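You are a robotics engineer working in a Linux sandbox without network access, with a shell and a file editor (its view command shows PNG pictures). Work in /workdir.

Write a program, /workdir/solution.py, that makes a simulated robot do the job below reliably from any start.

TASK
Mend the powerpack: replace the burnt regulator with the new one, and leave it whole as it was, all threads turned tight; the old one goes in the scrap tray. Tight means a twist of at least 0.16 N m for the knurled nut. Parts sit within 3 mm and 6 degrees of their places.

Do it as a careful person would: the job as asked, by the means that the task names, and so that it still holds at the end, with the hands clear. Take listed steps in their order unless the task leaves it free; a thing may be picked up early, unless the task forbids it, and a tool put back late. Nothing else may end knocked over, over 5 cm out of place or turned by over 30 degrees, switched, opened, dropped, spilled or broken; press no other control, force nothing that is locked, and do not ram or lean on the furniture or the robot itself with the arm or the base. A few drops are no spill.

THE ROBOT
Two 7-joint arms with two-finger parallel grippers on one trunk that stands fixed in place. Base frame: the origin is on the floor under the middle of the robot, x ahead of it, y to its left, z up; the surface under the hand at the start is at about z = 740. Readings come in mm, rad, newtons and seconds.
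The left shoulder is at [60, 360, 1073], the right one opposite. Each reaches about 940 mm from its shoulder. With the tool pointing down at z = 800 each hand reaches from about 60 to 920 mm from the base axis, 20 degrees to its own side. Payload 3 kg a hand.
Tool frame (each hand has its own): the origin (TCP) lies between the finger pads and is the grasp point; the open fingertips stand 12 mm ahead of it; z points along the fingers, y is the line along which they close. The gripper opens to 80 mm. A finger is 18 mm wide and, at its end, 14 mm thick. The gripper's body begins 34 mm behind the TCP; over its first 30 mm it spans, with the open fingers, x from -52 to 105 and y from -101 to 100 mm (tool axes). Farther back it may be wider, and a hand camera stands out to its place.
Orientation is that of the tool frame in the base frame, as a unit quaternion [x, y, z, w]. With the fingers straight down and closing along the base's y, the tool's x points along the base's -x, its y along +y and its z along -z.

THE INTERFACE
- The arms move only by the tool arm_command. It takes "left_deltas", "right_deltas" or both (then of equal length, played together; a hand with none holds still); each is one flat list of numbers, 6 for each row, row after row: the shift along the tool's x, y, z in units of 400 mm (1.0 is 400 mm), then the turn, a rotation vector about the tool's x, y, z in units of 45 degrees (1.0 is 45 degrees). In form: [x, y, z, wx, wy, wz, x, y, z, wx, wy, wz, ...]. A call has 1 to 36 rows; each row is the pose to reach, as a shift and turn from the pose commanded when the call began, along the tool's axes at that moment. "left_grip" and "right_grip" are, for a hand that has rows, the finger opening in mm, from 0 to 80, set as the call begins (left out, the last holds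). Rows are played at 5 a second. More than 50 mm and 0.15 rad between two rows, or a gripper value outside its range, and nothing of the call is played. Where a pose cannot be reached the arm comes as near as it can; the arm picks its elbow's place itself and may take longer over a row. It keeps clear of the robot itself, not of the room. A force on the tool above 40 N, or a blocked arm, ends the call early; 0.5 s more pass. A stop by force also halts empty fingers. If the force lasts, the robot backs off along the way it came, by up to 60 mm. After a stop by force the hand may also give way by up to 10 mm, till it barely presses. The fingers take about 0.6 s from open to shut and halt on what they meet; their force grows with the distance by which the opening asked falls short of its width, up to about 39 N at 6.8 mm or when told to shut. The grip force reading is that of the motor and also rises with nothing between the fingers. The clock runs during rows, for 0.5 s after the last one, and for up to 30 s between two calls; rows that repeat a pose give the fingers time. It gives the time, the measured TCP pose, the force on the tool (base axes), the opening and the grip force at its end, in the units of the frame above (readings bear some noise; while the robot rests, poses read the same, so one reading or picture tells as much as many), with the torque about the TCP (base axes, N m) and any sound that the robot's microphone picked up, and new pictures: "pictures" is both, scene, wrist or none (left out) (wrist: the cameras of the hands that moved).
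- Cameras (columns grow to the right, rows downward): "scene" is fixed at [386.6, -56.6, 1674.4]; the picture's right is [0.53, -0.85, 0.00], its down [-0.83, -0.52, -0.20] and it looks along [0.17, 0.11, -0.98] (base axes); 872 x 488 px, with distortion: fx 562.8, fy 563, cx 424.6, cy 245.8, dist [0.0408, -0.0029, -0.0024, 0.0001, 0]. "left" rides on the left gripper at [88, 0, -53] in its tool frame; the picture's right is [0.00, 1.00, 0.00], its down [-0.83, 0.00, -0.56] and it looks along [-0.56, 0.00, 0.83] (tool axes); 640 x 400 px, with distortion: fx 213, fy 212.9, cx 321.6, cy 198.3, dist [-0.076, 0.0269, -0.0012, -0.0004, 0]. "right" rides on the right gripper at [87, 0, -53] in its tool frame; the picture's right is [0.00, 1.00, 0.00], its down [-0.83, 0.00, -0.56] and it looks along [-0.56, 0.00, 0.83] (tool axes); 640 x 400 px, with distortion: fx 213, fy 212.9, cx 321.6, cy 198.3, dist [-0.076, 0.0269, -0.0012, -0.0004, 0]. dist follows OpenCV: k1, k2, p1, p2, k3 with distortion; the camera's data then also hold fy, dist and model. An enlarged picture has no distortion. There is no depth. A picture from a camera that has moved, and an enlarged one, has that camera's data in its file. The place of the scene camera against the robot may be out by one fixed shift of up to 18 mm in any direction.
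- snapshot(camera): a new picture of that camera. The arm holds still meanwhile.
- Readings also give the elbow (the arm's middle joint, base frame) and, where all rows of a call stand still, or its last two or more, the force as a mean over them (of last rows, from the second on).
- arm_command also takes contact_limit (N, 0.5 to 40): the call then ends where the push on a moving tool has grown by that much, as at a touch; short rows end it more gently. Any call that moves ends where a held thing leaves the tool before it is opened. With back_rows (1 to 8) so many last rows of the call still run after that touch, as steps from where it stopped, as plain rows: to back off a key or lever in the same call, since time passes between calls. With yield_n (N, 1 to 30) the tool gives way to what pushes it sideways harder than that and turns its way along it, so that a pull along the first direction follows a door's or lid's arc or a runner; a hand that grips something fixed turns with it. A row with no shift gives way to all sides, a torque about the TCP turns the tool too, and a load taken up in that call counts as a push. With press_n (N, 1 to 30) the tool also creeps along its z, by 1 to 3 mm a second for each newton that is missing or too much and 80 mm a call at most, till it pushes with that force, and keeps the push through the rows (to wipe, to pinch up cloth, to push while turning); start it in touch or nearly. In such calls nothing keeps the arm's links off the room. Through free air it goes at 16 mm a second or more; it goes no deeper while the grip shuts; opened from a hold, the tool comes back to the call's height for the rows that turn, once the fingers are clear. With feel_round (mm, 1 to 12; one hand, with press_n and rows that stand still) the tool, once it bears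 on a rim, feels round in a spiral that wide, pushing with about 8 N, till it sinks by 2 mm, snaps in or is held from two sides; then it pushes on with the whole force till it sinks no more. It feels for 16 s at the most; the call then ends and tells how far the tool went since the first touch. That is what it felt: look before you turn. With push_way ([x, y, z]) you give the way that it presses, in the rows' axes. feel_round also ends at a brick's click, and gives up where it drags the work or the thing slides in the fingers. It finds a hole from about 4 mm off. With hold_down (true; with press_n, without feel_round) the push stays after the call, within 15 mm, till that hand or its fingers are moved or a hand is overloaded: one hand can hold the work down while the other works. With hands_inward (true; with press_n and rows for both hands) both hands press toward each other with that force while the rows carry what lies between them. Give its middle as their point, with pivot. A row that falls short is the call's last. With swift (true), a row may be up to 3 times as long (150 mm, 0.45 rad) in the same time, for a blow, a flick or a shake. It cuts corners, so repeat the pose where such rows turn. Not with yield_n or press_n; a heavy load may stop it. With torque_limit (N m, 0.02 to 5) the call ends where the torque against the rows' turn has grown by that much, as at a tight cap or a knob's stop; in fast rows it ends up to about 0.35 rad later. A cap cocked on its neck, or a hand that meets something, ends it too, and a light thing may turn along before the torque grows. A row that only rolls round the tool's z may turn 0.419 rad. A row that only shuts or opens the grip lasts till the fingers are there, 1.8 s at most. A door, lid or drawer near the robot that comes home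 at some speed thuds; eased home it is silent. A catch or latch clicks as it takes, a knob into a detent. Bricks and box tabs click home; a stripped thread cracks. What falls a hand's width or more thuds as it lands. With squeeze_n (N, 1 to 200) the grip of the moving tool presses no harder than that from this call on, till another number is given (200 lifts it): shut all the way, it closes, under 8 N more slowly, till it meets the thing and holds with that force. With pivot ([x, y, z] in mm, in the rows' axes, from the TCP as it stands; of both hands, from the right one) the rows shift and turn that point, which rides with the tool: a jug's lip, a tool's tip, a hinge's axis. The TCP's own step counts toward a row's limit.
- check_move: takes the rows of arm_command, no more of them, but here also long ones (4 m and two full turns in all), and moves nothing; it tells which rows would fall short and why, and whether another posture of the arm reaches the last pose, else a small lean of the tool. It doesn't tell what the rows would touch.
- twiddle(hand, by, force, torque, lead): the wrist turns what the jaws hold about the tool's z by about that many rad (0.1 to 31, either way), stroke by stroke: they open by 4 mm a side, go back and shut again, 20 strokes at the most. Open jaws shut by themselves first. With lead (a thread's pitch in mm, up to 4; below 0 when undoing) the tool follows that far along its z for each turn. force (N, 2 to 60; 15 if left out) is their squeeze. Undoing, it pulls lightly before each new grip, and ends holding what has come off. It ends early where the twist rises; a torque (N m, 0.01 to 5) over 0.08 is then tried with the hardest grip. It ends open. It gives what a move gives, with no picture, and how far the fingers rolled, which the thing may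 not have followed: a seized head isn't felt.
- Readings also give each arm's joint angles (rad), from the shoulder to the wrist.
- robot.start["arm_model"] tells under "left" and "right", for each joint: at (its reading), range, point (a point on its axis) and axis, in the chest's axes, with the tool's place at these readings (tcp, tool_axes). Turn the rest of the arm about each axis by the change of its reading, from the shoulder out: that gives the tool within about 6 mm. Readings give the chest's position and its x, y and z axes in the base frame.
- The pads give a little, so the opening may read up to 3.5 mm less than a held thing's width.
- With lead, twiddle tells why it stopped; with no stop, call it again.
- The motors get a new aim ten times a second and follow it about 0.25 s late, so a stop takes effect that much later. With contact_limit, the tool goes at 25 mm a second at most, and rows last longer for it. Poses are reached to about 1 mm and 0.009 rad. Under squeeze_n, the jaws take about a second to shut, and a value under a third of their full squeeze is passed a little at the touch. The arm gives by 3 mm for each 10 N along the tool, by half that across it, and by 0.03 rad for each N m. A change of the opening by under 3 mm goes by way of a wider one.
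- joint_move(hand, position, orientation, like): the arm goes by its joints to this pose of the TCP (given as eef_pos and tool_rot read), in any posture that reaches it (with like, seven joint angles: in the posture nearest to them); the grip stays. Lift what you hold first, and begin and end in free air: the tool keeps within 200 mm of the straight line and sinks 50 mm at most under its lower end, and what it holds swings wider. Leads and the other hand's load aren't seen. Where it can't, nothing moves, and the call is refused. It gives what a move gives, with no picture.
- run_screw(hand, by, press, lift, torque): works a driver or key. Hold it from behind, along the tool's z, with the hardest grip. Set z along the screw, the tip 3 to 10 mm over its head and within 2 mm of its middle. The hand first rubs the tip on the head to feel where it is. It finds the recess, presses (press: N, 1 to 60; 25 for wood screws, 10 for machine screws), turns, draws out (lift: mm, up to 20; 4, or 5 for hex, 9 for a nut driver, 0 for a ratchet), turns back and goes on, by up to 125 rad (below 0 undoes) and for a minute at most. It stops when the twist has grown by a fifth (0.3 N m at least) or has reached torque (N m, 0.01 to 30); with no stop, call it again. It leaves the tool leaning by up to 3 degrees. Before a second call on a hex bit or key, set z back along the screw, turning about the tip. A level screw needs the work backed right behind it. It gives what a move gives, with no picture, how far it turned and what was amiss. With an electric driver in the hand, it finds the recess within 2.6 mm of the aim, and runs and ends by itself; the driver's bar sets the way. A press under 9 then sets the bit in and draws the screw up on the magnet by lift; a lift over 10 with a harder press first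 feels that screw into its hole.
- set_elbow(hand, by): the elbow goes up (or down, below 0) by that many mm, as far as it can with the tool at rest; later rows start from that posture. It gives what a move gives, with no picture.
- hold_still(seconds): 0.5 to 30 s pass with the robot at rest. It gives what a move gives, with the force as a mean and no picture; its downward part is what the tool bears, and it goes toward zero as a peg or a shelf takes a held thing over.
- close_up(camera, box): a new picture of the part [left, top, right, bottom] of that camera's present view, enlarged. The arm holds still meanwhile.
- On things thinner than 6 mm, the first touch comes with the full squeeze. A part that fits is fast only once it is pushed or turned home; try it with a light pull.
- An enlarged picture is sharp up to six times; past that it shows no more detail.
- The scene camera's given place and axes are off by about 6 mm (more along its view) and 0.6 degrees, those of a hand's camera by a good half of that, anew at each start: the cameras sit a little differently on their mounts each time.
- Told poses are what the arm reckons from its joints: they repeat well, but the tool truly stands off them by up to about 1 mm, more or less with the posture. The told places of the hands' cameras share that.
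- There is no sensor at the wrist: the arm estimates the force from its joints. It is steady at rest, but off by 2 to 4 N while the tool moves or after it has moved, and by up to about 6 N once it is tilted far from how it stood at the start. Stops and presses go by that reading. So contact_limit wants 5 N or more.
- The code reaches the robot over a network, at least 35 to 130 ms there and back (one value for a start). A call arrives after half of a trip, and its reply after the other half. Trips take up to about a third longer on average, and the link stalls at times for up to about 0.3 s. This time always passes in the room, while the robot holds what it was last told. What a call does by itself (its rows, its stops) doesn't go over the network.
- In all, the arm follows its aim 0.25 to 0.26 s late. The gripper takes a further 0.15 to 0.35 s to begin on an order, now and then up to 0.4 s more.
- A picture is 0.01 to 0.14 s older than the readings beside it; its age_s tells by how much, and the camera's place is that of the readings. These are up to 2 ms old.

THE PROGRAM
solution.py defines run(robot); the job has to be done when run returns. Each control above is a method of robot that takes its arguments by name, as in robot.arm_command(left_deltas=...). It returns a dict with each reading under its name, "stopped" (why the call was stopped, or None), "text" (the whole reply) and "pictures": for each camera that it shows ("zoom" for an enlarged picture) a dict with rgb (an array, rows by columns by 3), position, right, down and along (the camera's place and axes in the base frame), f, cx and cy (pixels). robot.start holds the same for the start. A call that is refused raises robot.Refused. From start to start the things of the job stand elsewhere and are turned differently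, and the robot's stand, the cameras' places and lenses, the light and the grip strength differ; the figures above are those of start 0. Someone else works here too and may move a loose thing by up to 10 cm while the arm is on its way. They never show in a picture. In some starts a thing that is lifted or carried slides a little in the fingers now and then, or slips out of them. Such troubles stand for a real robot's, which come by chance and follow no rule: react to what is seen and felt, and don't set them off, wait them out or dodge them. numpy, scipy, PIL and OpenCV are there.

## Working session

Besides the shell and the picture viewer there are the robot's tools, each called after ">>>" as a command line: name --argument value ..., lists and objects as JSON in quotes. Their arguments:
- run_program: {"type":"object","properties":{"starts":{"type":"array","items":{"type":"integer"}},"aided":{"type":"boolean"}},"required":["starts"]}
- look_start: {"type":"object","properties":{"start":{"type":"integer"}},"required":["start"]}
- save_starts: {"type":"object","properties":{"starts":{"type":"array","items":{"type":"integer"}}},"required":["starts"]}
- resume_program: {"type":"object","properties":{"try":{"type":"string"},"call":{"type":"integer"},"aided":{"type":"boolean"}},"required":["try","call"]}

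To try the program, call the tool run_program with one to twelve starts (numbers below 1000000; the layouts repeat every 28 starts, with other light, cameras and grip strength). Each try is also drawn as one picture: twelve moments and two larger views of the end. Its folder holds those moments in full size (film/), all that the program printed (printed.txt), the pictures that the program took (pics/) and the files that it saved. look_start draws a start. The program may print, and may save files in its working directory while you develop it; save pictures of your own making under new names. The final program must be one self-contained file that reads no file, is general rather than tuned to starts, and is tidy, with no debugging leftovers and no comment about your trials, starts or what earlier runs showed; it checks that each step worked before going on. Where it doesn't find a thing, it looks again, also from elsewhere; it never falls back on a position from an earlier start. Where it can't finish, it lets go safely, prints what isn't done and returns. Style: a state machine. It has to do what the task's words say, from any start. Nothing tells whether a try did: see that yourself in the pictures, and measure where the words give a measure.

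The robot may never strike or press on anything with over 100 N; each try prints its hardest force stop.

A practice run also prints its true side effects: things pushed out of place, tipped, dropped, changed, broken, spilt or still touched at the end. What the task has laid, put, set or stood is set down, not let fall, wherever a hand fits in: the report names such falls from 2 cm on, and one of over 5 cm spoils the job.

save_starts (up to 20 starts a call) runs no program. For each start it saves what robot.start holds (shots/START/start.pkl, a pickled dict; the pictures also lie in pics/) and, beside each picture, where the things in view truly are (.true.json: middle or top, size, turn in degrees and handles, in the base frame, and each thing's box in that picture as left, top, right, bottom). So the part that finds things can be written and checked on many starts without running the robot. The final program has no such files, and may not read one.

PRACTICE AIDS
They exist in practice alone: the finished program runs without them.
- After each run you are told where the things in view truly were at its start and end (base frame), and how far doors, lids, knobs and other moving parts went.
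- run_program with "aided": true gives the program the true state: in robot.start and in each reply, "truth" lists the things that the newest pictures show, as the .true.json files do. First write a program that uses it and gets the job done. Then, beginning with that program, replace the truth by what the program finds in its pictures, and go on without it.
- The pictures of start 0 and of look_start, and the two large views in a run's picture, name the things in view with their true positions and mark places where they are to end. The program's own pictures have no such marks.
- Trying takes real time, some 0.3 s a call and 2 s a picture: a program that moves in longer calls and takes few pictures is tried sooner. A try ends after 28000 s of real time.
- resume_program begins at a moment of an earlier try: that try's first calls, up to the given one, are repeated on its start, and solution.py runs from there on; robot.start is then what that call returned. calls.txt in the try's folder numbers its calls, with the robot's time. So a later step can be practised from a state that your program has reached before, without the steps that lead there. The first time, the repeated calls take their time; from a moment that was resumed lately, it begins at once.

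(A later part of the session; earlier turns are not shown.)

```bash
cd /workdir; ls runs | tail -8; python3 dev/sum.py runs/044_start* 2>&1 | tail -40
```

```text
043_start71860
043_start794578
043_start832738
043_start849871
043_start915451
043_start944461
044_start679856
044_start71860
   FIT_NEW #485 glance powerpack base share 0.87/116 m54 step [0.6 -0.1 -0.7] -1.5 ERR [-3.3 -0.9 -0.7] yaw 0.2 tilt 0.1/0
   FIT_NEW #485 !!!!! SETBACK the powerpack base was not where it had been seen
   FIT_NEW #489 glance new regulator share 0.55/75 m11 step [-4.8 -0.6 -0.3] -0.2 ERR [-3.0 -0.7 0.5] yaw 0.0 tilt 0.1/0
   FIT_NEW #491 glance new regulator share 0.43/75 NONE m1 step [-1.0 -1.0 0.0] 0.7 ERR [-4.0 -1.7 0.5] yaw 0.7 tilt 0.2/0
   FIT_NEW #493 glance new regulator share 0.45/75 NONE m3 step [0.7 -0.6 -0.2] 5.2 ERR [-3.3 -0.5 -0.2] yaw -0.1 tilt 0.1/0
   FIT_NEW #497 !!!!! SETBACK the new regulator was not where it had been seen
   FIT_NEW #501 glance heat sink share 0.64/118 m27 step [2.0 0.2 -0.2] -1.6 ERR [-1.8 -2.0 -0.2] yaw 0.1 tilt 0.1/0
   FIT_NEW #502 glance heat sink share 0.18/101 NONE m-25 step [-1.5 -9.4 -0.0] -2.7 ERR [78.1 -195.9 -0.0] yaw 14.0 tilt 0.0/0
   FIT_NEW #503 glance heat sink share 0.08/105 NONE m-34 step [4.3 6.0 0.0] 7.3 ERR [212.0 178.4 0.0] yaw 24.0 tilt 0.0/0
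   FIT_NEW #511 glance knurled nut share 0.72/46 m15 step [-1.3 -1.4 -0.0] -0.0 ERR [-3.2 -3.6 -0.0] yaw 0.0 tilt 0.1/0
   FIT_NEW #512 glance knurled nut share 0.26/46 NONE m-10 step [9.1 -7.6 0.0] -0.0 ERR [132.8 -126.0 0.0] yaw 0.0 tilt 0.0/0
   FIT_NEW #513 glance knurled nut share 0.17/47 NONE m-12 step [-15.2 -0.3 -0.1] 0.0 ERR [182.9 -158.7 -0.1] yaw 0.0 tilt 0.0/0
   FIT_NEW #516 glance scrap tray share 0.44/32 NONE m-0 step [-9.8 -4.3 -0.1] -0.3 ERR [31.5 34.2 -0.1] yaw -0.0 tilt 0.0/0
   FIT_NEW #522 glance new regulator share 1.00/75 m45 step [1.4 0.7 -1.5] 0.0 ERR [-0.9 0.0 -2.3] yaw 0.2 tilt 0.6/0
   FIT_NEW #527 load new regulator share 1.00/61 step [-0.9 0.1 -0.6] [-0.0 0.1 -0.1] ERR [-0.1 0.1 -3.0] yaw 0.1 tilt 0.4/0
   FIT_NEW #530 glance powerpack base share 0.96/48 m26 step [-2.3 -1.8 -0.2] -0.0 ERR [-3.2 -2.2 -2.5] yaw -0.2 tilt 0.2/0 load
   FIT_SINK #540 glance powerpack base share 0.88/122 m58 step [-0.5 -0.7 -0.3] -0.1 ERR [-1.4 -1.2 -2.6] yaw -0.2 tilt 0.4/0
   FIT_SINK #545 glance heat sink share 0.82/124 m50 step [1.2 0.8 -1.4] -0.3 ERR [-0.9 -0.2 -2.3] yaw 0.1 tilt 0.1/0
   FIT_SINK #550 load heat sink share 0.98/105 step [-0.9 0.0 0.3] [-0.1 -0.5 -0.2] ERR [-0.4 0.4 -3.0] yaw 0.2 tilt 0.6/0
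   FIT_SINK #552 load heat sink share 0.90/105 step [0.1 0.0 -0.1] [0.1 -0.0 -0.0] ERR [-0.5 0.7 -2.5] yaw -0.6 tilt 0.8/0
   FIT_SINK #553 glance powerpack base share 0.96/48 m26 step [0.0 -0.1 -0.0] -0.0 ERR [-1.3 -1.3 -2.6] yaw -0.2 tilt 0.4/0 load
   FIT_SINK #555 load heat sink share 0.99/105 step [0.0 -0.0 -0.0] [-0.0 -0.0 -0.0] ERR [-0.5 -0.1 -2.5] yaw 0.0 tilt 0.4/0
   FIT_SINK #557 load heat sink share 0.94/105 step [0.0 0.0 0.0] [0.1 -0.1 0.0] ERR [-0.7 -0.1 -2.3] yaw 0.0 tilt 0.4/0
   FIT_COVER #563 glance powerpack base share 0.90/122 m60 step [-0.0 0.1 -0.1] 0.0 ERR [-1.4 -1.2 -2.7] yaw -0.2 tilt 0.5/0
   FIT_COVER #577 load cover share 0.98/108 step [-0.1 0.1 0.1] [0.1 0.0 -0.0] ERR [-1.3 -0.8 -2.3] yaw -0.5 tilt 0.6/0
   FIT_COVER #579 load cover share 0.98/109 step [0.2 0.0 0.1] [-0.0 -0.2 0.0] ERR [-0.9 -1.0 -2.3] yaw -0.3 tilt 0.8/0
   FIT_COVER #583 glance cover share 1.00/144 m86 step [-0.3 -0.1 0.2] -0.2 ERR [-0.6 -1.2 -2.5] yaw -0.4 tilt 0.6/0 REL [0.27 -0.10 0.20 0.00 -0.10 -0.17]
   START_NUT #585 glance cover share 1.00/140 m84 step [-0.7 0.7 0.2] 0.1 ERR [-1.3 -0.5 -2.3] yaw -0.2 tilt 0.6/0
   START_NUT #596 load knurled nut share 0.72/40 step [-0.0 -0.0 0.0] [-0.0 -0.1 0.0] ERR [-2.8 -1.0 -0.9] yaw 0.0 tilt 0.4/1
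   START_NUT #597 glance cover share 1.00/152 m91 step [-0.1 -0.5 0.0] -0.1 ERR [-1.4 -1.1 -2.3] yaw -0.4 tilt 0.7/0 load
   START_NUT #599 load knurled nut share 0.70/40 step [-0.0 -0.0 0.0] [-0.0 0.0 0.0] ERR [-3.0 -1.1 -0.8] yaw 0.0 tilt 0.3/1
   START_NUT #601 load knurled nut share 0.68/40 step [0.3 0.0 0.2] [0.0 -1.1 -0.0] ERR [-2.8 -0.6 -1.2] yaw 0.0 tilt 0.9/0
   elbow 999 set_elbow 4
### 044_start71860  494.9 #371 END real 809
   SURVEY #14 glance scrap tray share 0.14/44 NONE m-12 step [-2.0 0.8 -0.0] 0.3 ERR [46.8 48.6 -0.0] yaw 0.3 tilt 0.0/0
   SURVEY #15 glance scrap tray share 0.23/44 NONE m-8 step [8.2 7.2 0.1] 6.9 ERR [-38.4 -36.4 0.1] yaw 179.4 tilt 0.0/0
   START_NUT #247 TRUTH moved knurled nut [656.0, 136.0, 747.0] 26.0 -> [606.0, 112.0, 747.0] 28.0 0
   START_NUT #248 glance knurled nut share 0.00/47 NONE m-inf step [0.4 1.1 0.0] -0.0 ERR [51.3 25.6 0.2] yaw 0.0 tilt 0.0/0
   START_NUT #250 !!!!! SETBACK the knurled nut was not where it had been seen
   elbow 999 set_elbow 2
```

```bash
cd /workdir; grep -n -E "STROKE|SETBACK|glance" runs/044_start679856/log.txt | cut -c1-220 | head -150
```

```text
4:   0.0 #5 glance cover share 1.00/132  m79 step [1.8 1.1 0.6] 2.2 ERR [1.7 -2.1 0.6] yaw 0.4 tilt 0.3/0  
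6:   0.0 #6 glance new regulator share 1.00/67  m40 step [3.0 -0.4 0.4] 177.9 ERR [1.1 -0.8 0.4] yaw 0.1 tilt 0.2/0  
8:   0.0 #7 glance scrap tray share 0.52/44  m5 step [-3.2 1.8 -0.1] -0.3 ERR [2.2 -0.2 -0.1] yaw -0.1 tilt 0.0/0  
9:   0.0 #8 glance scrap tray share 0.00/10 NONE m-inf step [0.0 0.0 0.0] 0.0 ERR [-15.8 -10.5 0.0] yaw 0.2 tilt 0.0/0  
10:   0.0 #9 glance scrap tray share 0.00/44 NONE m-inf step [0.0 0.0 0.0] 0.0 ERR [51.9 44.8 0.0] yaw 0.2 tilt 0.0/0  
11:   0.0 #10 glance scrap tray share 0.18/44 NONE m-10 step [10.1 7.2 0.1] 7.1 ERR [-35.2 -37.4 0.1] yaw 179.8 tilt 0.0/0  
18:  11.9 #14 glance cover share 0.64/140  m34 step [-1.9 5.3 -0.6] 0.4 ERR [-0.2 3.2 -0.0] yaw 0.8 tilt 0.5/0  
19:  11.9 #15 glance knurled nut share 0.74/46  m13 step [-1.4 -1.9 -0.2] 0.0 ERR [-1.9 1.8 -0.5] yaw 0.0 tilt 0.0/0  REL [2.15 0.85 -0.17 -0.03 -0.01 0.00]
21:  13.6 #17 glance knurled nut share 0.63/46  m10 step [-0.5 0.7 -0.2] -0.0 ERR [-2.4 2.5 -0.7] yaw 0.0 tilt 0.0/0  REL [2.24 -0.01 -0.41 -0.04 -0.01 -0.00]
30:  28.4 #26 glance cover share 0.68/140  m39 step [-0.5 -1.9 -0.8] -0.4 ERR [-1.4 2.2 -0.8] yaw 0.2 tilt 0.4/0  
33:  29.5 #28 glance cover share 0.78/140  m53 step [0.0 -0.4 -0.4] 0.2 ERR [-1.4 1.8 -1.2] yaw 0.4 tilt 0.4/0  
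34:  29.5 #29 glance knurled nut share 0.78/45  m16 step [-0.5 0.1 -0.2] -0.0 ERR [-2.2 2.2 -0.5] yaw 0.0 tilt 0.0/0  REL [0.39 -0.33 -0.21 -0.03 0.01 0.00]
36:  31.2 #31 glance knurled nut share 0.72/47  m12 step [-0.2 0.3 -0.2] 0.0 ERR [-2.3 2.5 -0.7] yaw 0.0 tilt 0.1/0  REL [0.39 -0.63 -0.42 -0.06 -0.01 0.00]
40:  35.7 #34 STROKE -80 undone 0.22 nut [737.0, -87.0, 813.0] -68.0 0 base [725.0, -94.0, 776.0] -147.0
46:  42.6 #39 STROKE -80 undone 0.44 nut [737.0, -87.0, 813.0] 12.0 0 base [725.0, -94.0, 776.0] -147.0
52:  49.7 #44 STROKE -80 undone 0.67 nut [737.0, -87.0, 813.0] 92.0 0 base [725.0, -94.0, 776.0] -147.0
58:  56.6 #49 STROKE -80 undone 0.89 nut [737.0, -87.0, 813.0] 173.0 0 base [725.0, -94.0, 776.0] -147.0
64:  63.1 #54 STROKE -80 undone 1.11 nut [737.0, -87.0, 814.0] -107.0 0 base [725.0, -94.0, 776.0] -147.0
70:  69.6 #59 STROKE -80 undone 1.33 nut [737.0, -87.0, 814.0] -27.0 0 base [725.0, -94.0, 776.0] -147.0
76:  76.5 #64 STROKE -80 undone 1.56 nut [737.0, -87.0, 814.0] 56.0 0 base [725.0, -94.0, 776.0] -147.0
82:  83.0 #69 STROKE -80 undone 1.78 nut [737.0, -87.0, 814.0] 137.0 0 base [726.0, -94.0, 776.0] -147.0
88:  89.9 #74 STROKE -80 undone 2.00 nut [737.0, -86.0, 814.0] -145.0 0 base [726.0, -94.0, 776.0] -146.0
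94:  96.7 #79 STROKE -80 undone 2.22 nut [737.0, -87.0, 815.0] -60.0 0 base [725.0, -94.0, 776.0] -146.0
100: 103.2 #84 STROKE -80 undone 2.44 nut [737.0, -87.0, 815.0] 21.0 0 base [725.0, -94.0, 776.0] -146.0
106: 110.2 #89 STROKE -80 undone 2.67 nut [737.0, -87.0, 815.0] 96.0 0 base [725.0, -94.0, 776.0] -146.0
112: 116.8 #94 STROKE -80 undone 2.89 nut [737.0, -87.0, 815.0] -179.0 0 base [725.0, -94.0, 776.0] -146.0
118: 123.3 #99 STROKE -80 undone 3.11 nut [737.0, -87.0, 816.0] -98.0 0 base [725.0, -95.0, 776.0] -146.0
124: 130.0 #104 STROKE -80 undone 3.33 nut [737.0, -87.0, 816.0] -19.0 0 base [725.0, -94.0, 776.0] -146.0
130: 136.9 #109 STROKE -80 undone 3.56 nut [737.0, -87.0, 816.0] 62.0 0 base [726.0, -94.0, 776.0] -146.0
136: 143.6 #114 STROKE -80 undone 3.78 nut [737.0, -87.0, 816.0] 143.0 0 base [725.0, -95.0, 776.0] -145.0
142: 150.2 #119 STROKE -80 undone 4.00 nut [737.0, -87.0, 816.0] -139.0 0 base [726.0, -95.0, 776.0] -145.0
148: 156.9 #124 STROKE -80 undone 4.22 nut [737.0, -87.0, 817.0] -58.0 0 base [726.0, -95.0, 776.0] -145.0
154: 163.5 #129 STROKE -80 undone 4.44 nut [737.0, -87.0, 817.0] 23.0 0 base [725.0, -95.0, 776.0] -145.0
160: 170.3 #134 STROKE -80 undone 4.67 nut [737.0, -87.0, 817.0] 103.0 0 base [725.0, -95.0, 776.0] -145.0
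168: 178.5 #141 STROKE -80 undone 4.89 nut [737.0, -87.0, 817.0] -176.0 0 base [726.0, -95.0, 776.0] -145.0
176: 186.6 #148 STROKE -80 undone 5.11 nut [737.0, -87.0, 818.0] -96.0 0 base [726.0, -95.0, 776.0] -145.0
184: 195.0 #155 STROKE -80 undone 5.33 nut [737.0, -87.0, 818.0] -16.0 0 base [726.0, -95.0, 776.0] -144.0
192: 203.1 #162 STROKE -80 undone 5.56 nut [738.0, -87.0, 818.0] 64.0 0 base [726.0, -95.0, 776.0] -144.0
200: 211.1 #169 STROKE -80 undone 5.78 nut [737.0, -87.0, 818.0] 145.0 0 base [726.0, -95.0, 776.0] -144.0
208: 219.1 #176 STROKE -80 undone 6.00 nut [737.0, -87.0, 818.0] -134.0 0 base [726.0, -95.0, 776.0] -144.0
216: 227.4 #183 STROKE -80 undone 6.22 nut [737.0, -87.0, 819.0] -54.0 0 base [726.0, -95.0, 776.0] -144.0
224: 235.6 #190 STROKE -80 undone 6.44 nut [737.0, -87.0, 818.0] 32.0 0 base [726.0, -95.0, 776.0] -144.0
232: 243.8 #197 STROKE -80 undone 6.67 nut [737.0, -87.0, 819.0] 112.0 0 base [726.0, -95.0, 776.0] -144.0
240: 252.0 #204 STROKE -80 undone 6.89 nut [737.0, -87.0, 818.0] -166.0 0 base [726.0, -95.0, 776.0] -144.0
248: 260.1 #211 STROKE -80 undone 7.11 nut [737.0, -87.0, 819.0] -85.0 0 base [726.0, -95.0, 776.0] -144.0
256: 268.3 #218 STROKE -80 undone 7.33 nut [737.0, -86.0, 819.0] 1.0 0 base [726.0, -95.0, 776.0] -144.0
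264: 276.6 #225 STROKE -80 undone 7.56 nut [737.0, -87.0, 819.0] 83.0 0 base [726.0, -95.0, 776.0] -144.0
272: 285.1 #232 STROKE -80 undone 7.78 nut [737.0, -86.0, 819.0] 163.0 0 base [726.0, -95.0, 776.0] -144.0
280: 293.1 #239 STROKE -80 undone 8.00 nut [737.0, -87.0, 819.0] -115.0 1 base [726.0, -95.0, 776.0] -144.0
288: 301.1 #246 STROKE -80 undone 8.22 nut [737.0, -86.0, 819.0] -34.0 0 base [726.0, -95.0, 776.0] -144.0
296: 309.2 #253 STROKE -80 undone 8.44 nut [737.0, -86.0, 818.0] 47.0 0 base [726.0, -95.0, 776.0] -144.0
304: 317.8 #260 STROKE -80 undone 8.67 nut [737.0, -86.0, 819.0] 125.0 0 base [726.0, -95.0, 776.0] -144.0
312: 326.1 #267 STROKE -80 undone 8.89 nut [737.0, -86.0, 818.0] -154.0 0 base [726.0, -95.0, 776.0] -144.0
320: 334.1 #274 STROKE -80 undone 9.11 nut [737.0, -86.0, 819.0] -73.0 0 base [726.0, -95.0, 776.0] -144.0
328: 342.6 #281 STROKE -80 undone 9.33 nut [737.0, -86.0, 819.0] 7.0 1 base [726.0, -95.0, 776.0] -144.0
336: 350.9 #288 STROKE -80 undone 9.56 nut [737.0, -86.0, 819.0] 91.0 1 base [726.0, -95.0, 776.0] -144.0
344: 359.0 #295 STROKE -80 undone 9.78 nut [737.0, -86.0, 818.0] 172.0 0 base [726.0, -95.0, 776.0] -144.0
352: 367.1 #302 STROKE -80 undone 10.00 nut [737.0, -86.0, 819.0] -108.0 1 base [726.0, -95.0, 776.0] -144.0
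360: 375.2 #309 STROKE -80 undone 10.22 nut [737.0, -86.0, 819.0] -27.0 1 base [726.0, -95.0, 776.0] -144.0
368: 383.4 #316 STROKE -80 undone 10.44 nut [737.0, -86.0, 819.0] 58.0 1 base [726.0, -95.0, 776.0] -144.0
376: 391.4 #323 STROKE -80 undone 10.67 nut [737.0, -86.0, 819.0] 139.0 0 base [726.0, -95.0, 776.0] -144.0
384: 399.7 #330 STROKE -80 undone 10.89 nut [737.0, -86.0, 819.0] -141.0 1 base [726.0, -95.0, 776.0] -144.0
392: 407.8 #337 STROKE -80 undone 11.11 nut [737.0, -86.0, 819.0] -60.0 0 base [726.0, -95.0, 776.0] -144.0
400: 416.1 #344 STROKE -80 undone 11.33 nut [737.0, -86.0, 819.0] 21.0 0 base [726.0, -95.0, 776.0] -144.0
408: 424.1 #351 STROKE -80 undone 11.56 nut [737.0, -86.0, 819.0] 101.0 0 base [726.0, -95.0, 776.0] -144.0
416: 432.3 #358 STROKE -80 undone 11.78 nut [737.0, -86.0, 819.0] -177.0 0 base [726.0, -95.0, 776.0] -144.0
424: 440.3 #365 STROKE -80 undone 12.00 nut [737.0, -86.0, 819.0] -96.0 0 base [726.0, -95.0, 776.0] -144.0
442: 458.3 #381 glance knurled nut share 0.83/46  m17 step [0.8 0.6 -0.2] -0.0 ERR [-2.5 -1.6 -0.2] yaw 0.0 tilt 0.0/0  
446: 460.6 #383 glance cover share 0.78/144  m54 step [2.1 -3.5 -0.9] 3.5 ERR [-0.2 -0.7 -2.1] yaw -0.1 tilt 0.3/0  
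448: 462.1 #385 glance cover share 1.00/132  m79 step [-0.2 0.0 -0.5] -0.0 ERR [-0.4 -0.7 -2.5] yaw -0.2 tilt 0.6/0  
464: 482.7 #400 glance cover share 0.99/144  m85 step [1.6 0.6 -1.1] 0.2 ERR [1.4 -0.5 -1.1] yaw -0.4 tilt 0.3/0  
469: 486.3 #403 glance powerpack base share 0.45/122 NONE m6 step [-1.8 -1.6 0.2] -0.1 ERR [-2.2 -2.3 0.2] yaw -0.3 tilt 0.2/0  
470: 486.3 #405 glance powerpack base share 0.48/122 NONE m10 step [-0.0 3.0 0.5] -1.8 ERR [-3.9 -2.0 0.5] yaw -0.1 tilt 0.2/0  
474: 490.2 #409 glance powerpack base share 0.72/116  m38 step [0.3 -0.1 -0.7] -1.6 ERR [-3.6 -0.9 -0.7] yaw 0.1 tilt 0.1/0  
476: 490.2 #409 !!!!! SETBACK the powerpack base was not where it had been seen
480: 493.2 #411 glance powerpack base share 0.76/122  m43 step [1.9 0.1 -1.3] -0.3 ERR [-1.7 -0.9 -2.0] yaw -0.2 tilt 0.2/0  
481: 493.2 #412 glance heat sink share 0.77/124  m44 step [0.1 -0.3 -0.7] 0.2 ERR [-1.6 -0.9 -0.7] yaw -0.1 tilt 0.1/0  REL [0.19 0.29 1.17 0.05 0.09 0.15]
484: 494.9 #414 glance heat sink share 0.92/124  m63 step [1.0 0.6 -1.5] 0.0 ERR [-0.5 -0.3 -2.2] yaw -0.0 tilt 0.4/0  REL [-1.01 0.43 -0.36 -0.01 -0.24 0.17]
500: 515.9 #429 glance heat sink share 0.84/124  m52 step [-1.3 -0.2 -0.9] 0.0 ERR [-1.5 -0.3 -0.9] yaw 0.1 tilt 0.1/0  
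507: 527.2 #434 glance powerpack base share 0.39/122 NONE m-3 step [0.9 0.4 -0.2] 0.2 ERR [-0.7 -0.4 -2.1] yaw 0.0 tilt 0.3/0  
508: 527.2 #436 glance powerpack base share 0.76/122  m43 step [-0.0 0.1 0.7] -1.8 ERR [0.4 -0.7 0.7] yaw -0.1 tilt 0.1/0  
510: 527.2 #436 !!!!! SETBACK the powerpack base was not where it had been seen
514: 529.3 #438 glance powerpack base share 0.80/122  m47 step [-0.1 0.2 0.2] 0.0 ERR [0.2 -0.5 0.9] yaw -0.1 tilt 0.3/0  
515: 529.3 #439 glance burnt regulator share 0.83/75  m31 step [0.4 0.2 0.7] 0.1 ERR [0.6 -0.1 0.7] yaw -0.0 tilt 0.2/0  REL [-0.53 0.05 0.04 -0.05 -0.09 0.07]
517: 531.0 #441 glance burnt regulator share 0.72/75  m23 step [-0.5 -0.3 -0.1] 0.1 ERR [0.1 -0.4 0.6] yaw 0.1 tilt 0.2/0  REL [0.07 0.03 -0.08 -0.04 -0.09 0.20]
524: 540.4 #448 glance scrap tray share 0.73/44  m14 step [-1.8 0.3 1.0] -0.0 ERR [0.4 0.1 1.0] yaw -0.1 tilt 0.1/0 load 
534: 552.3 #457 glance burnt regulator share 0.84/75  m30 step [0.0 -0.3 -0.3] -0.1 ERR [0.7 -0.9 0.7] yaw -0.2 tilt 0.0/0  
535: 552.3 #458 glance scrap tray share 0.75/44  m15 step [0.2 -0.5 -0.5] -0.0 ERR [0.6 -0.5 0.5] yaw -0.1 tilt 0.0/0  
539: 555.1 #460 glance new regulator share 1.00/75  m45 step [-1.0 0.3 0.0] 0.0 ERR [0.1 -0.5 0.4] yaw 0.1 tilt 0.1/0  
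541: 556.8 #462 glance new regulator share 1.00/75  m45 step [0.5 0.1 0.3] -0.1 ERR [0.6 -0.4 0.7] yaw 0.0 tilt 0.1/0  
556: 577.3 #476 glance new regulator share 1.00/75  m45 step [1.6 -0.2 0.8] 0.2 ERR [1.9 -0.1 0.8] yaw 0.2 tilt 0.2/0  
561: 586.9 #480 glance powerpack base share 0.48/122 NONE m9 step [-3.6 -3.5 -0.2] -0.4 ERR [-3.4 -4.0 0.7] yaw -0.5 tilt 0.3/0  
562: 586.9 #482 glance powerpack base share 0.48/122 NONE m10 step [0.7 1.6 0.0] -2.0 ERR [-3.2 -3.5 0.0] yaw -0.3 tilt 0.2/0  
565: 590.3 #485 glance powerpack base share 0.87/116  m54 step [0.6 -0.1 -0.7] -1.5 ERR [-3.3 -0.9 -0.7] yaw 0.2 tilt 0.1/0  
567: 590.3 #485 !!!!! SETBACK the powerpack base was not where it had been seen
571: 593.9 #487 glance powerpack base share 0.71/122  m38 step [1.9 0.2 -1.1] -0.3 ERR [-1.4 -0.7 -1.7] yaw -0.1 tilt 0.3/0  
573: 596.2 #489 glance new regulator share 0.55/75  m11 step [-4.8 -0.6 -0.3] -0.2 ERR [-3.0 -0.7 0.5] yaw 0.0 tilt 0.1/0  
575: 597.9 #491 glance new regulator share 0.43/75 NONE m1 step [-1.0 -1.0 0.0] 0.7 ERR [-4.0 -1.7 0.5] yaw 0.7 tilt 0.2/0  
576: 597.9 #493 glance new regulator share 0.45/75 NONE m3 step [0.7 -0.6 -0.2] 5.2 ERR [-3.3 -0.5 -0.2] yaw -0.1 tilt 0.1/0  
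580: 601.7 #497 glance new regulator share 0.91/67  m34 step [-0.5 0.4 -0.3] 5.5 ERR [-2.4 -1.6 -0.3] yaw 0.2 tilt 0.1/0  
582: 601.7 #497 !!!!! SETBACK the new regulator was not where it had been seen
583: 601.7 #499 glance new regulator share 0.93/67  m35 step [-0.5 0.4 -0.3] 5.4 ERR [-2.4 -1.6 -0.3] yaw 0.1 tilt 0.1/0  
585: 601.7 #501 glance heat sink share 0.64/118  m27 step [2.0 0.2 -0.2] -1.6 ERR [-1.8 -2.0 -0.2] yaw 0.1 tilt 0.1/0  
586: 601.7 #502 glance heat sink share 0.18/101 NONE m-25 step [-1.5 -9.4 -0.0] -2.7 ERR [78.1 -195.9 -0.0] yaw 14.0 tilt 0.0/0  
587: 601.7 #503 glance heat sink share 0.08/105 NONE m-34 step [4.3 6.0 0.0] 7.3 ERR [212.0 178.4 0.0] yaw 24.0 tilt 0.0/0  
593: 607.8 #509 glance cover share 0.96/140  m79 step [0.8 1.9 -1.0] 2.3 ERR [-1.2 -1.1 -1.0] yaw -0.5 tilt 0.2/0  
595: 607.8 #511 glance knurled nut share 0.72/46  m15 step [-1.3 -1.4 -0.0] -0.0 ERR [-3.2 -3.6 -0.0] yaw 0.0 tilt 0.1/0  
596: 607.8 #512 glance knurled nut share 0.26/46 NONE m-10 step [9.1 -7.6 0.0] -0.0 ERR [132.8 -126.0 0.0] yaw 0.0 tilt 0.0/0  
597: 607.8 #513 glance knurled nut share 0.17/47 NONE m-12 step [-15.2 -0.3 -0.1] 0.0 ERR [182.9 -158.7 -0.1] yaw 0.0 tilt 0.0/0  
599: 607.8 #515 glance scrap tray share 0.69/32  m9 step [-2.5 3.2 -0.0] -0.2 ERR [-7.7 -5.2 -0.0] yaw 0.0 tilt 0.1/0  
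600: 607.8 #516 glance scrap tray share 0.44/32 NONE m-0 step [-9.8 -4.3 -0.1] -0.3 ERR [31.5 34.2 -0.1] yaw -0.0 tilt 0.0/0  
605: 612.7 #518 glance powerpack base share 0.89/122  m59 step [0.5 0.3 -0.5] -0.1 ERR [-0.9 -0.5 -2.2] yaw -0.2 tilt 0.2/0  
607: 614.8 #520 glance new regulator share 0.79/75  m29 step [0.1 1.0 -0.5] 0.0 ERR [-2.3 -0.6 -0.8] yaw 0.2 tilt 0.2/0  
609: 616.5 #522 glance new regulator share 1.00/75  m45 step [1.4 0.7 -1.5] 0.0 ERR [-0.9 0.0 -2.3] yaw 0.2 tilt 0.6/0  
617: 624.9 #530 glance powerpack base share 0.96/48  m26 step [-2.3 -1.8 -0.2] -0.0 ERR [-3.2 -2.2 -2.5] yaw -0.2 tilt 0.2/0 load 
626: 637.5 #538 glance new regulator share 0.87/75  m35 step [0.0 -0.5 0.2] -0.1 ERR [-0.9 -0.7 -1.9] yaw -0.3 tilt 0.6/0  REL [0.27 0.39 0.20 -0.10 -0.39 -0.09]
630: 639.2 #540 glance powerpack base share 0.88/122  m58 step [-0.5 -0.7 -0.3] -0.1 ERR [-1.4 -1.2 -2.6] yaw -0.2 tilt 0.4/0  
633: 643.2 #543 glance heat sink share 0.79/124  m44 step [-0.3 1.1 -0.7] 0.3 ERR [-2.1 -1.0 -0.9] yaw 0.4 tilt 0.1/0  
635: 645.7 #545 glance heat sink share 0.82/124  m50 step [1.2 0.8 -1.4] -0.3 ERR [-0.9 -0.2 -2.3] yaw 0.1 tilt 0.1/0  
643: 654.6 #553 glance powerpack base share 0.96/48  m26 step [0.0 -0.1 -0.0] -0.0 ERR [-1.3 -1.3 -2.6] yaw -0.2 tilt 0.4/0 load 
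652: 665.7 #561 glance heat sink share 0.94/124  m63 step [0.0 -0.1 0.2] 0.2 ERR [-1.2 -0.9 -2.1] yaw -0.0 tilt 0.5/0  REL [0.00 0.08 0.18 -0.09 -0.08 0.20]
656: 667.3 #563 glance powerpack base share 0.90/122  m60 step [-0.0 0.1 -0.1] 0.0 ERR [-1.4 -1.2 -2.7] yaw -0.2 tilt 0.5/0  
659: 670.8 #566 glance cover share 1.00/144  m86 step [2.1 1.4 -0.6] -0.1 ERR [0.9 0.3 -1.6] yaw -0.6 tilt 0.3/0  
661: 672.4 #568 glance cover share 1.00/131  m79 step [-0.2 -0.1 0.2] 0.1 ERR [0.7 0.2 -1.4] yaw -0.6 tilt 0.3/0  
677: 693.5 #583 glance cover share 1.00/144  m86 step [-0.3 -0.1 0.2] -0.2 ERR [-0.6 -1.2 -2.5] yaw -0.4 tilt 0.6/0  REL [0.27 -0.10 0.20 0.00 -0.10 -0.17]
681: 695.2 #585 glance cover share 1.00/140  m84 step [-0.7 0.7 0.2] 0.1 ERR [-1.3 -0.5 -2.3] yaw -0.2 tilt 0.6/0  
683: 697.5 #587 glance knurled nut share 0.84/45  m18 step [1.1 1.8 -0.2] -0.0 ERR [-2.1 -1.8 -0.2] yaw 0.0 tilt 0.1/0  
685: 699.2 #589 glance knurled nut share 0.70/47  m13 step [-0.2 -0.4 -0.4] -0.0 ERR [-2.3 -2.1 -0.6] yaw 0.0 tilt 0.1/0  
693: 707.4 #597 glance cover share 1.00/152  m91 step [-0.1 -0.5 0.0] -0.1 ERR [-1.4 -1.1 -2.3] yaw -0.4 tilt 0.7/0 load 
708: 727.2 #610 glance cover share 0.96/152  m85 step [0.1 -0.4 0.2] -0.2 ERR [-1.2 -1.0 -2.1] yaw -0.4 tilt 0.6/0  
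709: 727.2 #611 glance knurled nut share 0.80/46  m17 step [-0.3 0.3 -0.2] 0.0 ERR [-2.3 -0.6 -0.8] yaw 0.0 tilt 0.0/0  REL [0.10 -0.46 -0.19 -0.02 -0.03 0.00]
711: 729.0 #613 glance knurled nut share 0.76/46  m16 step [-0.1 -0.1 -0.3] 0.0 ERR [-2.4 -0.7 -1.1] yaw 0.0 tilt 0.1/0  REL [0.29 -0.44 -0.52 -0.03 -0.11 0.00]
715: 734.2 #616 STROKE 105 undone 5.43 nut [736.0, -88.0, 818.0] 41.0 0 base [725.0, -96.0, 776.0] -144.0
721: 741.7 #621 STROKE 105 undone 5.14 nut [736.0, -88.0, 818.0] -65.0 0 base [725.0, -96.0, 776.0] -144.0
727: 748.8 #626 STROKE 105 undone 4.85 nut [736.0, -88.0, 817.0] -170.0 0 base [725.0, -96.0, 776.0] -144.0
733: 756.1 #631 STROKE 105 undone 4.56 nut [736.0, -88.0, 817.0] 84.0 0 base [725.0, -96.0, 776.0] -144.0
739: 762.9 #636 STROKE 105 undone 4.26 nut [736.0, -88.0, 817.0] -21.0 0 base [725.0, -96.0, 776.0] -144.0
745: 770.6 #641 STROKE 105 undone 3.97 nut [736.0, -88.0, 816.0] -127.0 0 base [725.0, -96.0, 776.0] -144.0
751: 777.7 #646 STROKE 105 undone 3.68 nut [736.0, -88.0, 816.0] 128.0 0 base [725.0, -96.0, 776.0] -144.0
757: 785.3 #651 STROKE 105 undone 3.39 nut [736.0, -88.0, 816.0] 23.0 0 base [724.0, -96.0, 776.0] -144.0
763: 792.1 #656 STROKE 105 undone 3.10 nut [736.0, -88.0, 816.0] -82.0 0 base [724.0, -96.0, 776.0] -144.0
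769: 799.6 #661 STROKE 105 undone 2.81 nut [736.0, -88.0, 815.0] 173.0 0 base [724.0, -96.0, 776.0] -144.0
775: 807.1 #666 STROKE 105 undone 2.51 nut [736.0, -88.0, 815.0] 69.0 0 base [724.0, -97.0, 776.0] -144.0
781: 814.0 #671 STROKE 105 undone 2.22 nut [735.0, -88.0, 815.0] -36.0 0 base [724.0, -97.0, 776.0] -144.0
787: 821.3 #676 STROKE 105 undone 1.93 nut [735.0, -88.0, 814.0] -141.0 0 base [724.0, -97.0, 776.0] -144.0
793: 829.2 #681 STROKE 105 undone 1.64 nut [735.0, -88.0, 814.0] 113.0 0 base [724.0, -97.0, 776.0] -144.0
799: 836.0 #686 STROKE 105 undone 1.35 nut [735.0, -88.0, 814.0] 8.0 0 base [724.0, -97.0, 776.0] -144.0
805: 843.0 #691 STROKE 105 undone 1.06 nut [735.0, -89.0, 813.0] -97.0 0 base [724.0, -97.0, 776.0] -144.0
811: 849.9 #696 STROKE 105 undone 0.76 nut [735.0, -89.0, 813.0] 158.0 0 base [724.0, -97.0, 776.0] -144.0
817: 856.8 #701 STROKE 105 undone 0.47 nut [735.0, -89.0, 813.0] 53.0 0 base [724.0, -97.0, 776.0] -144.0
```

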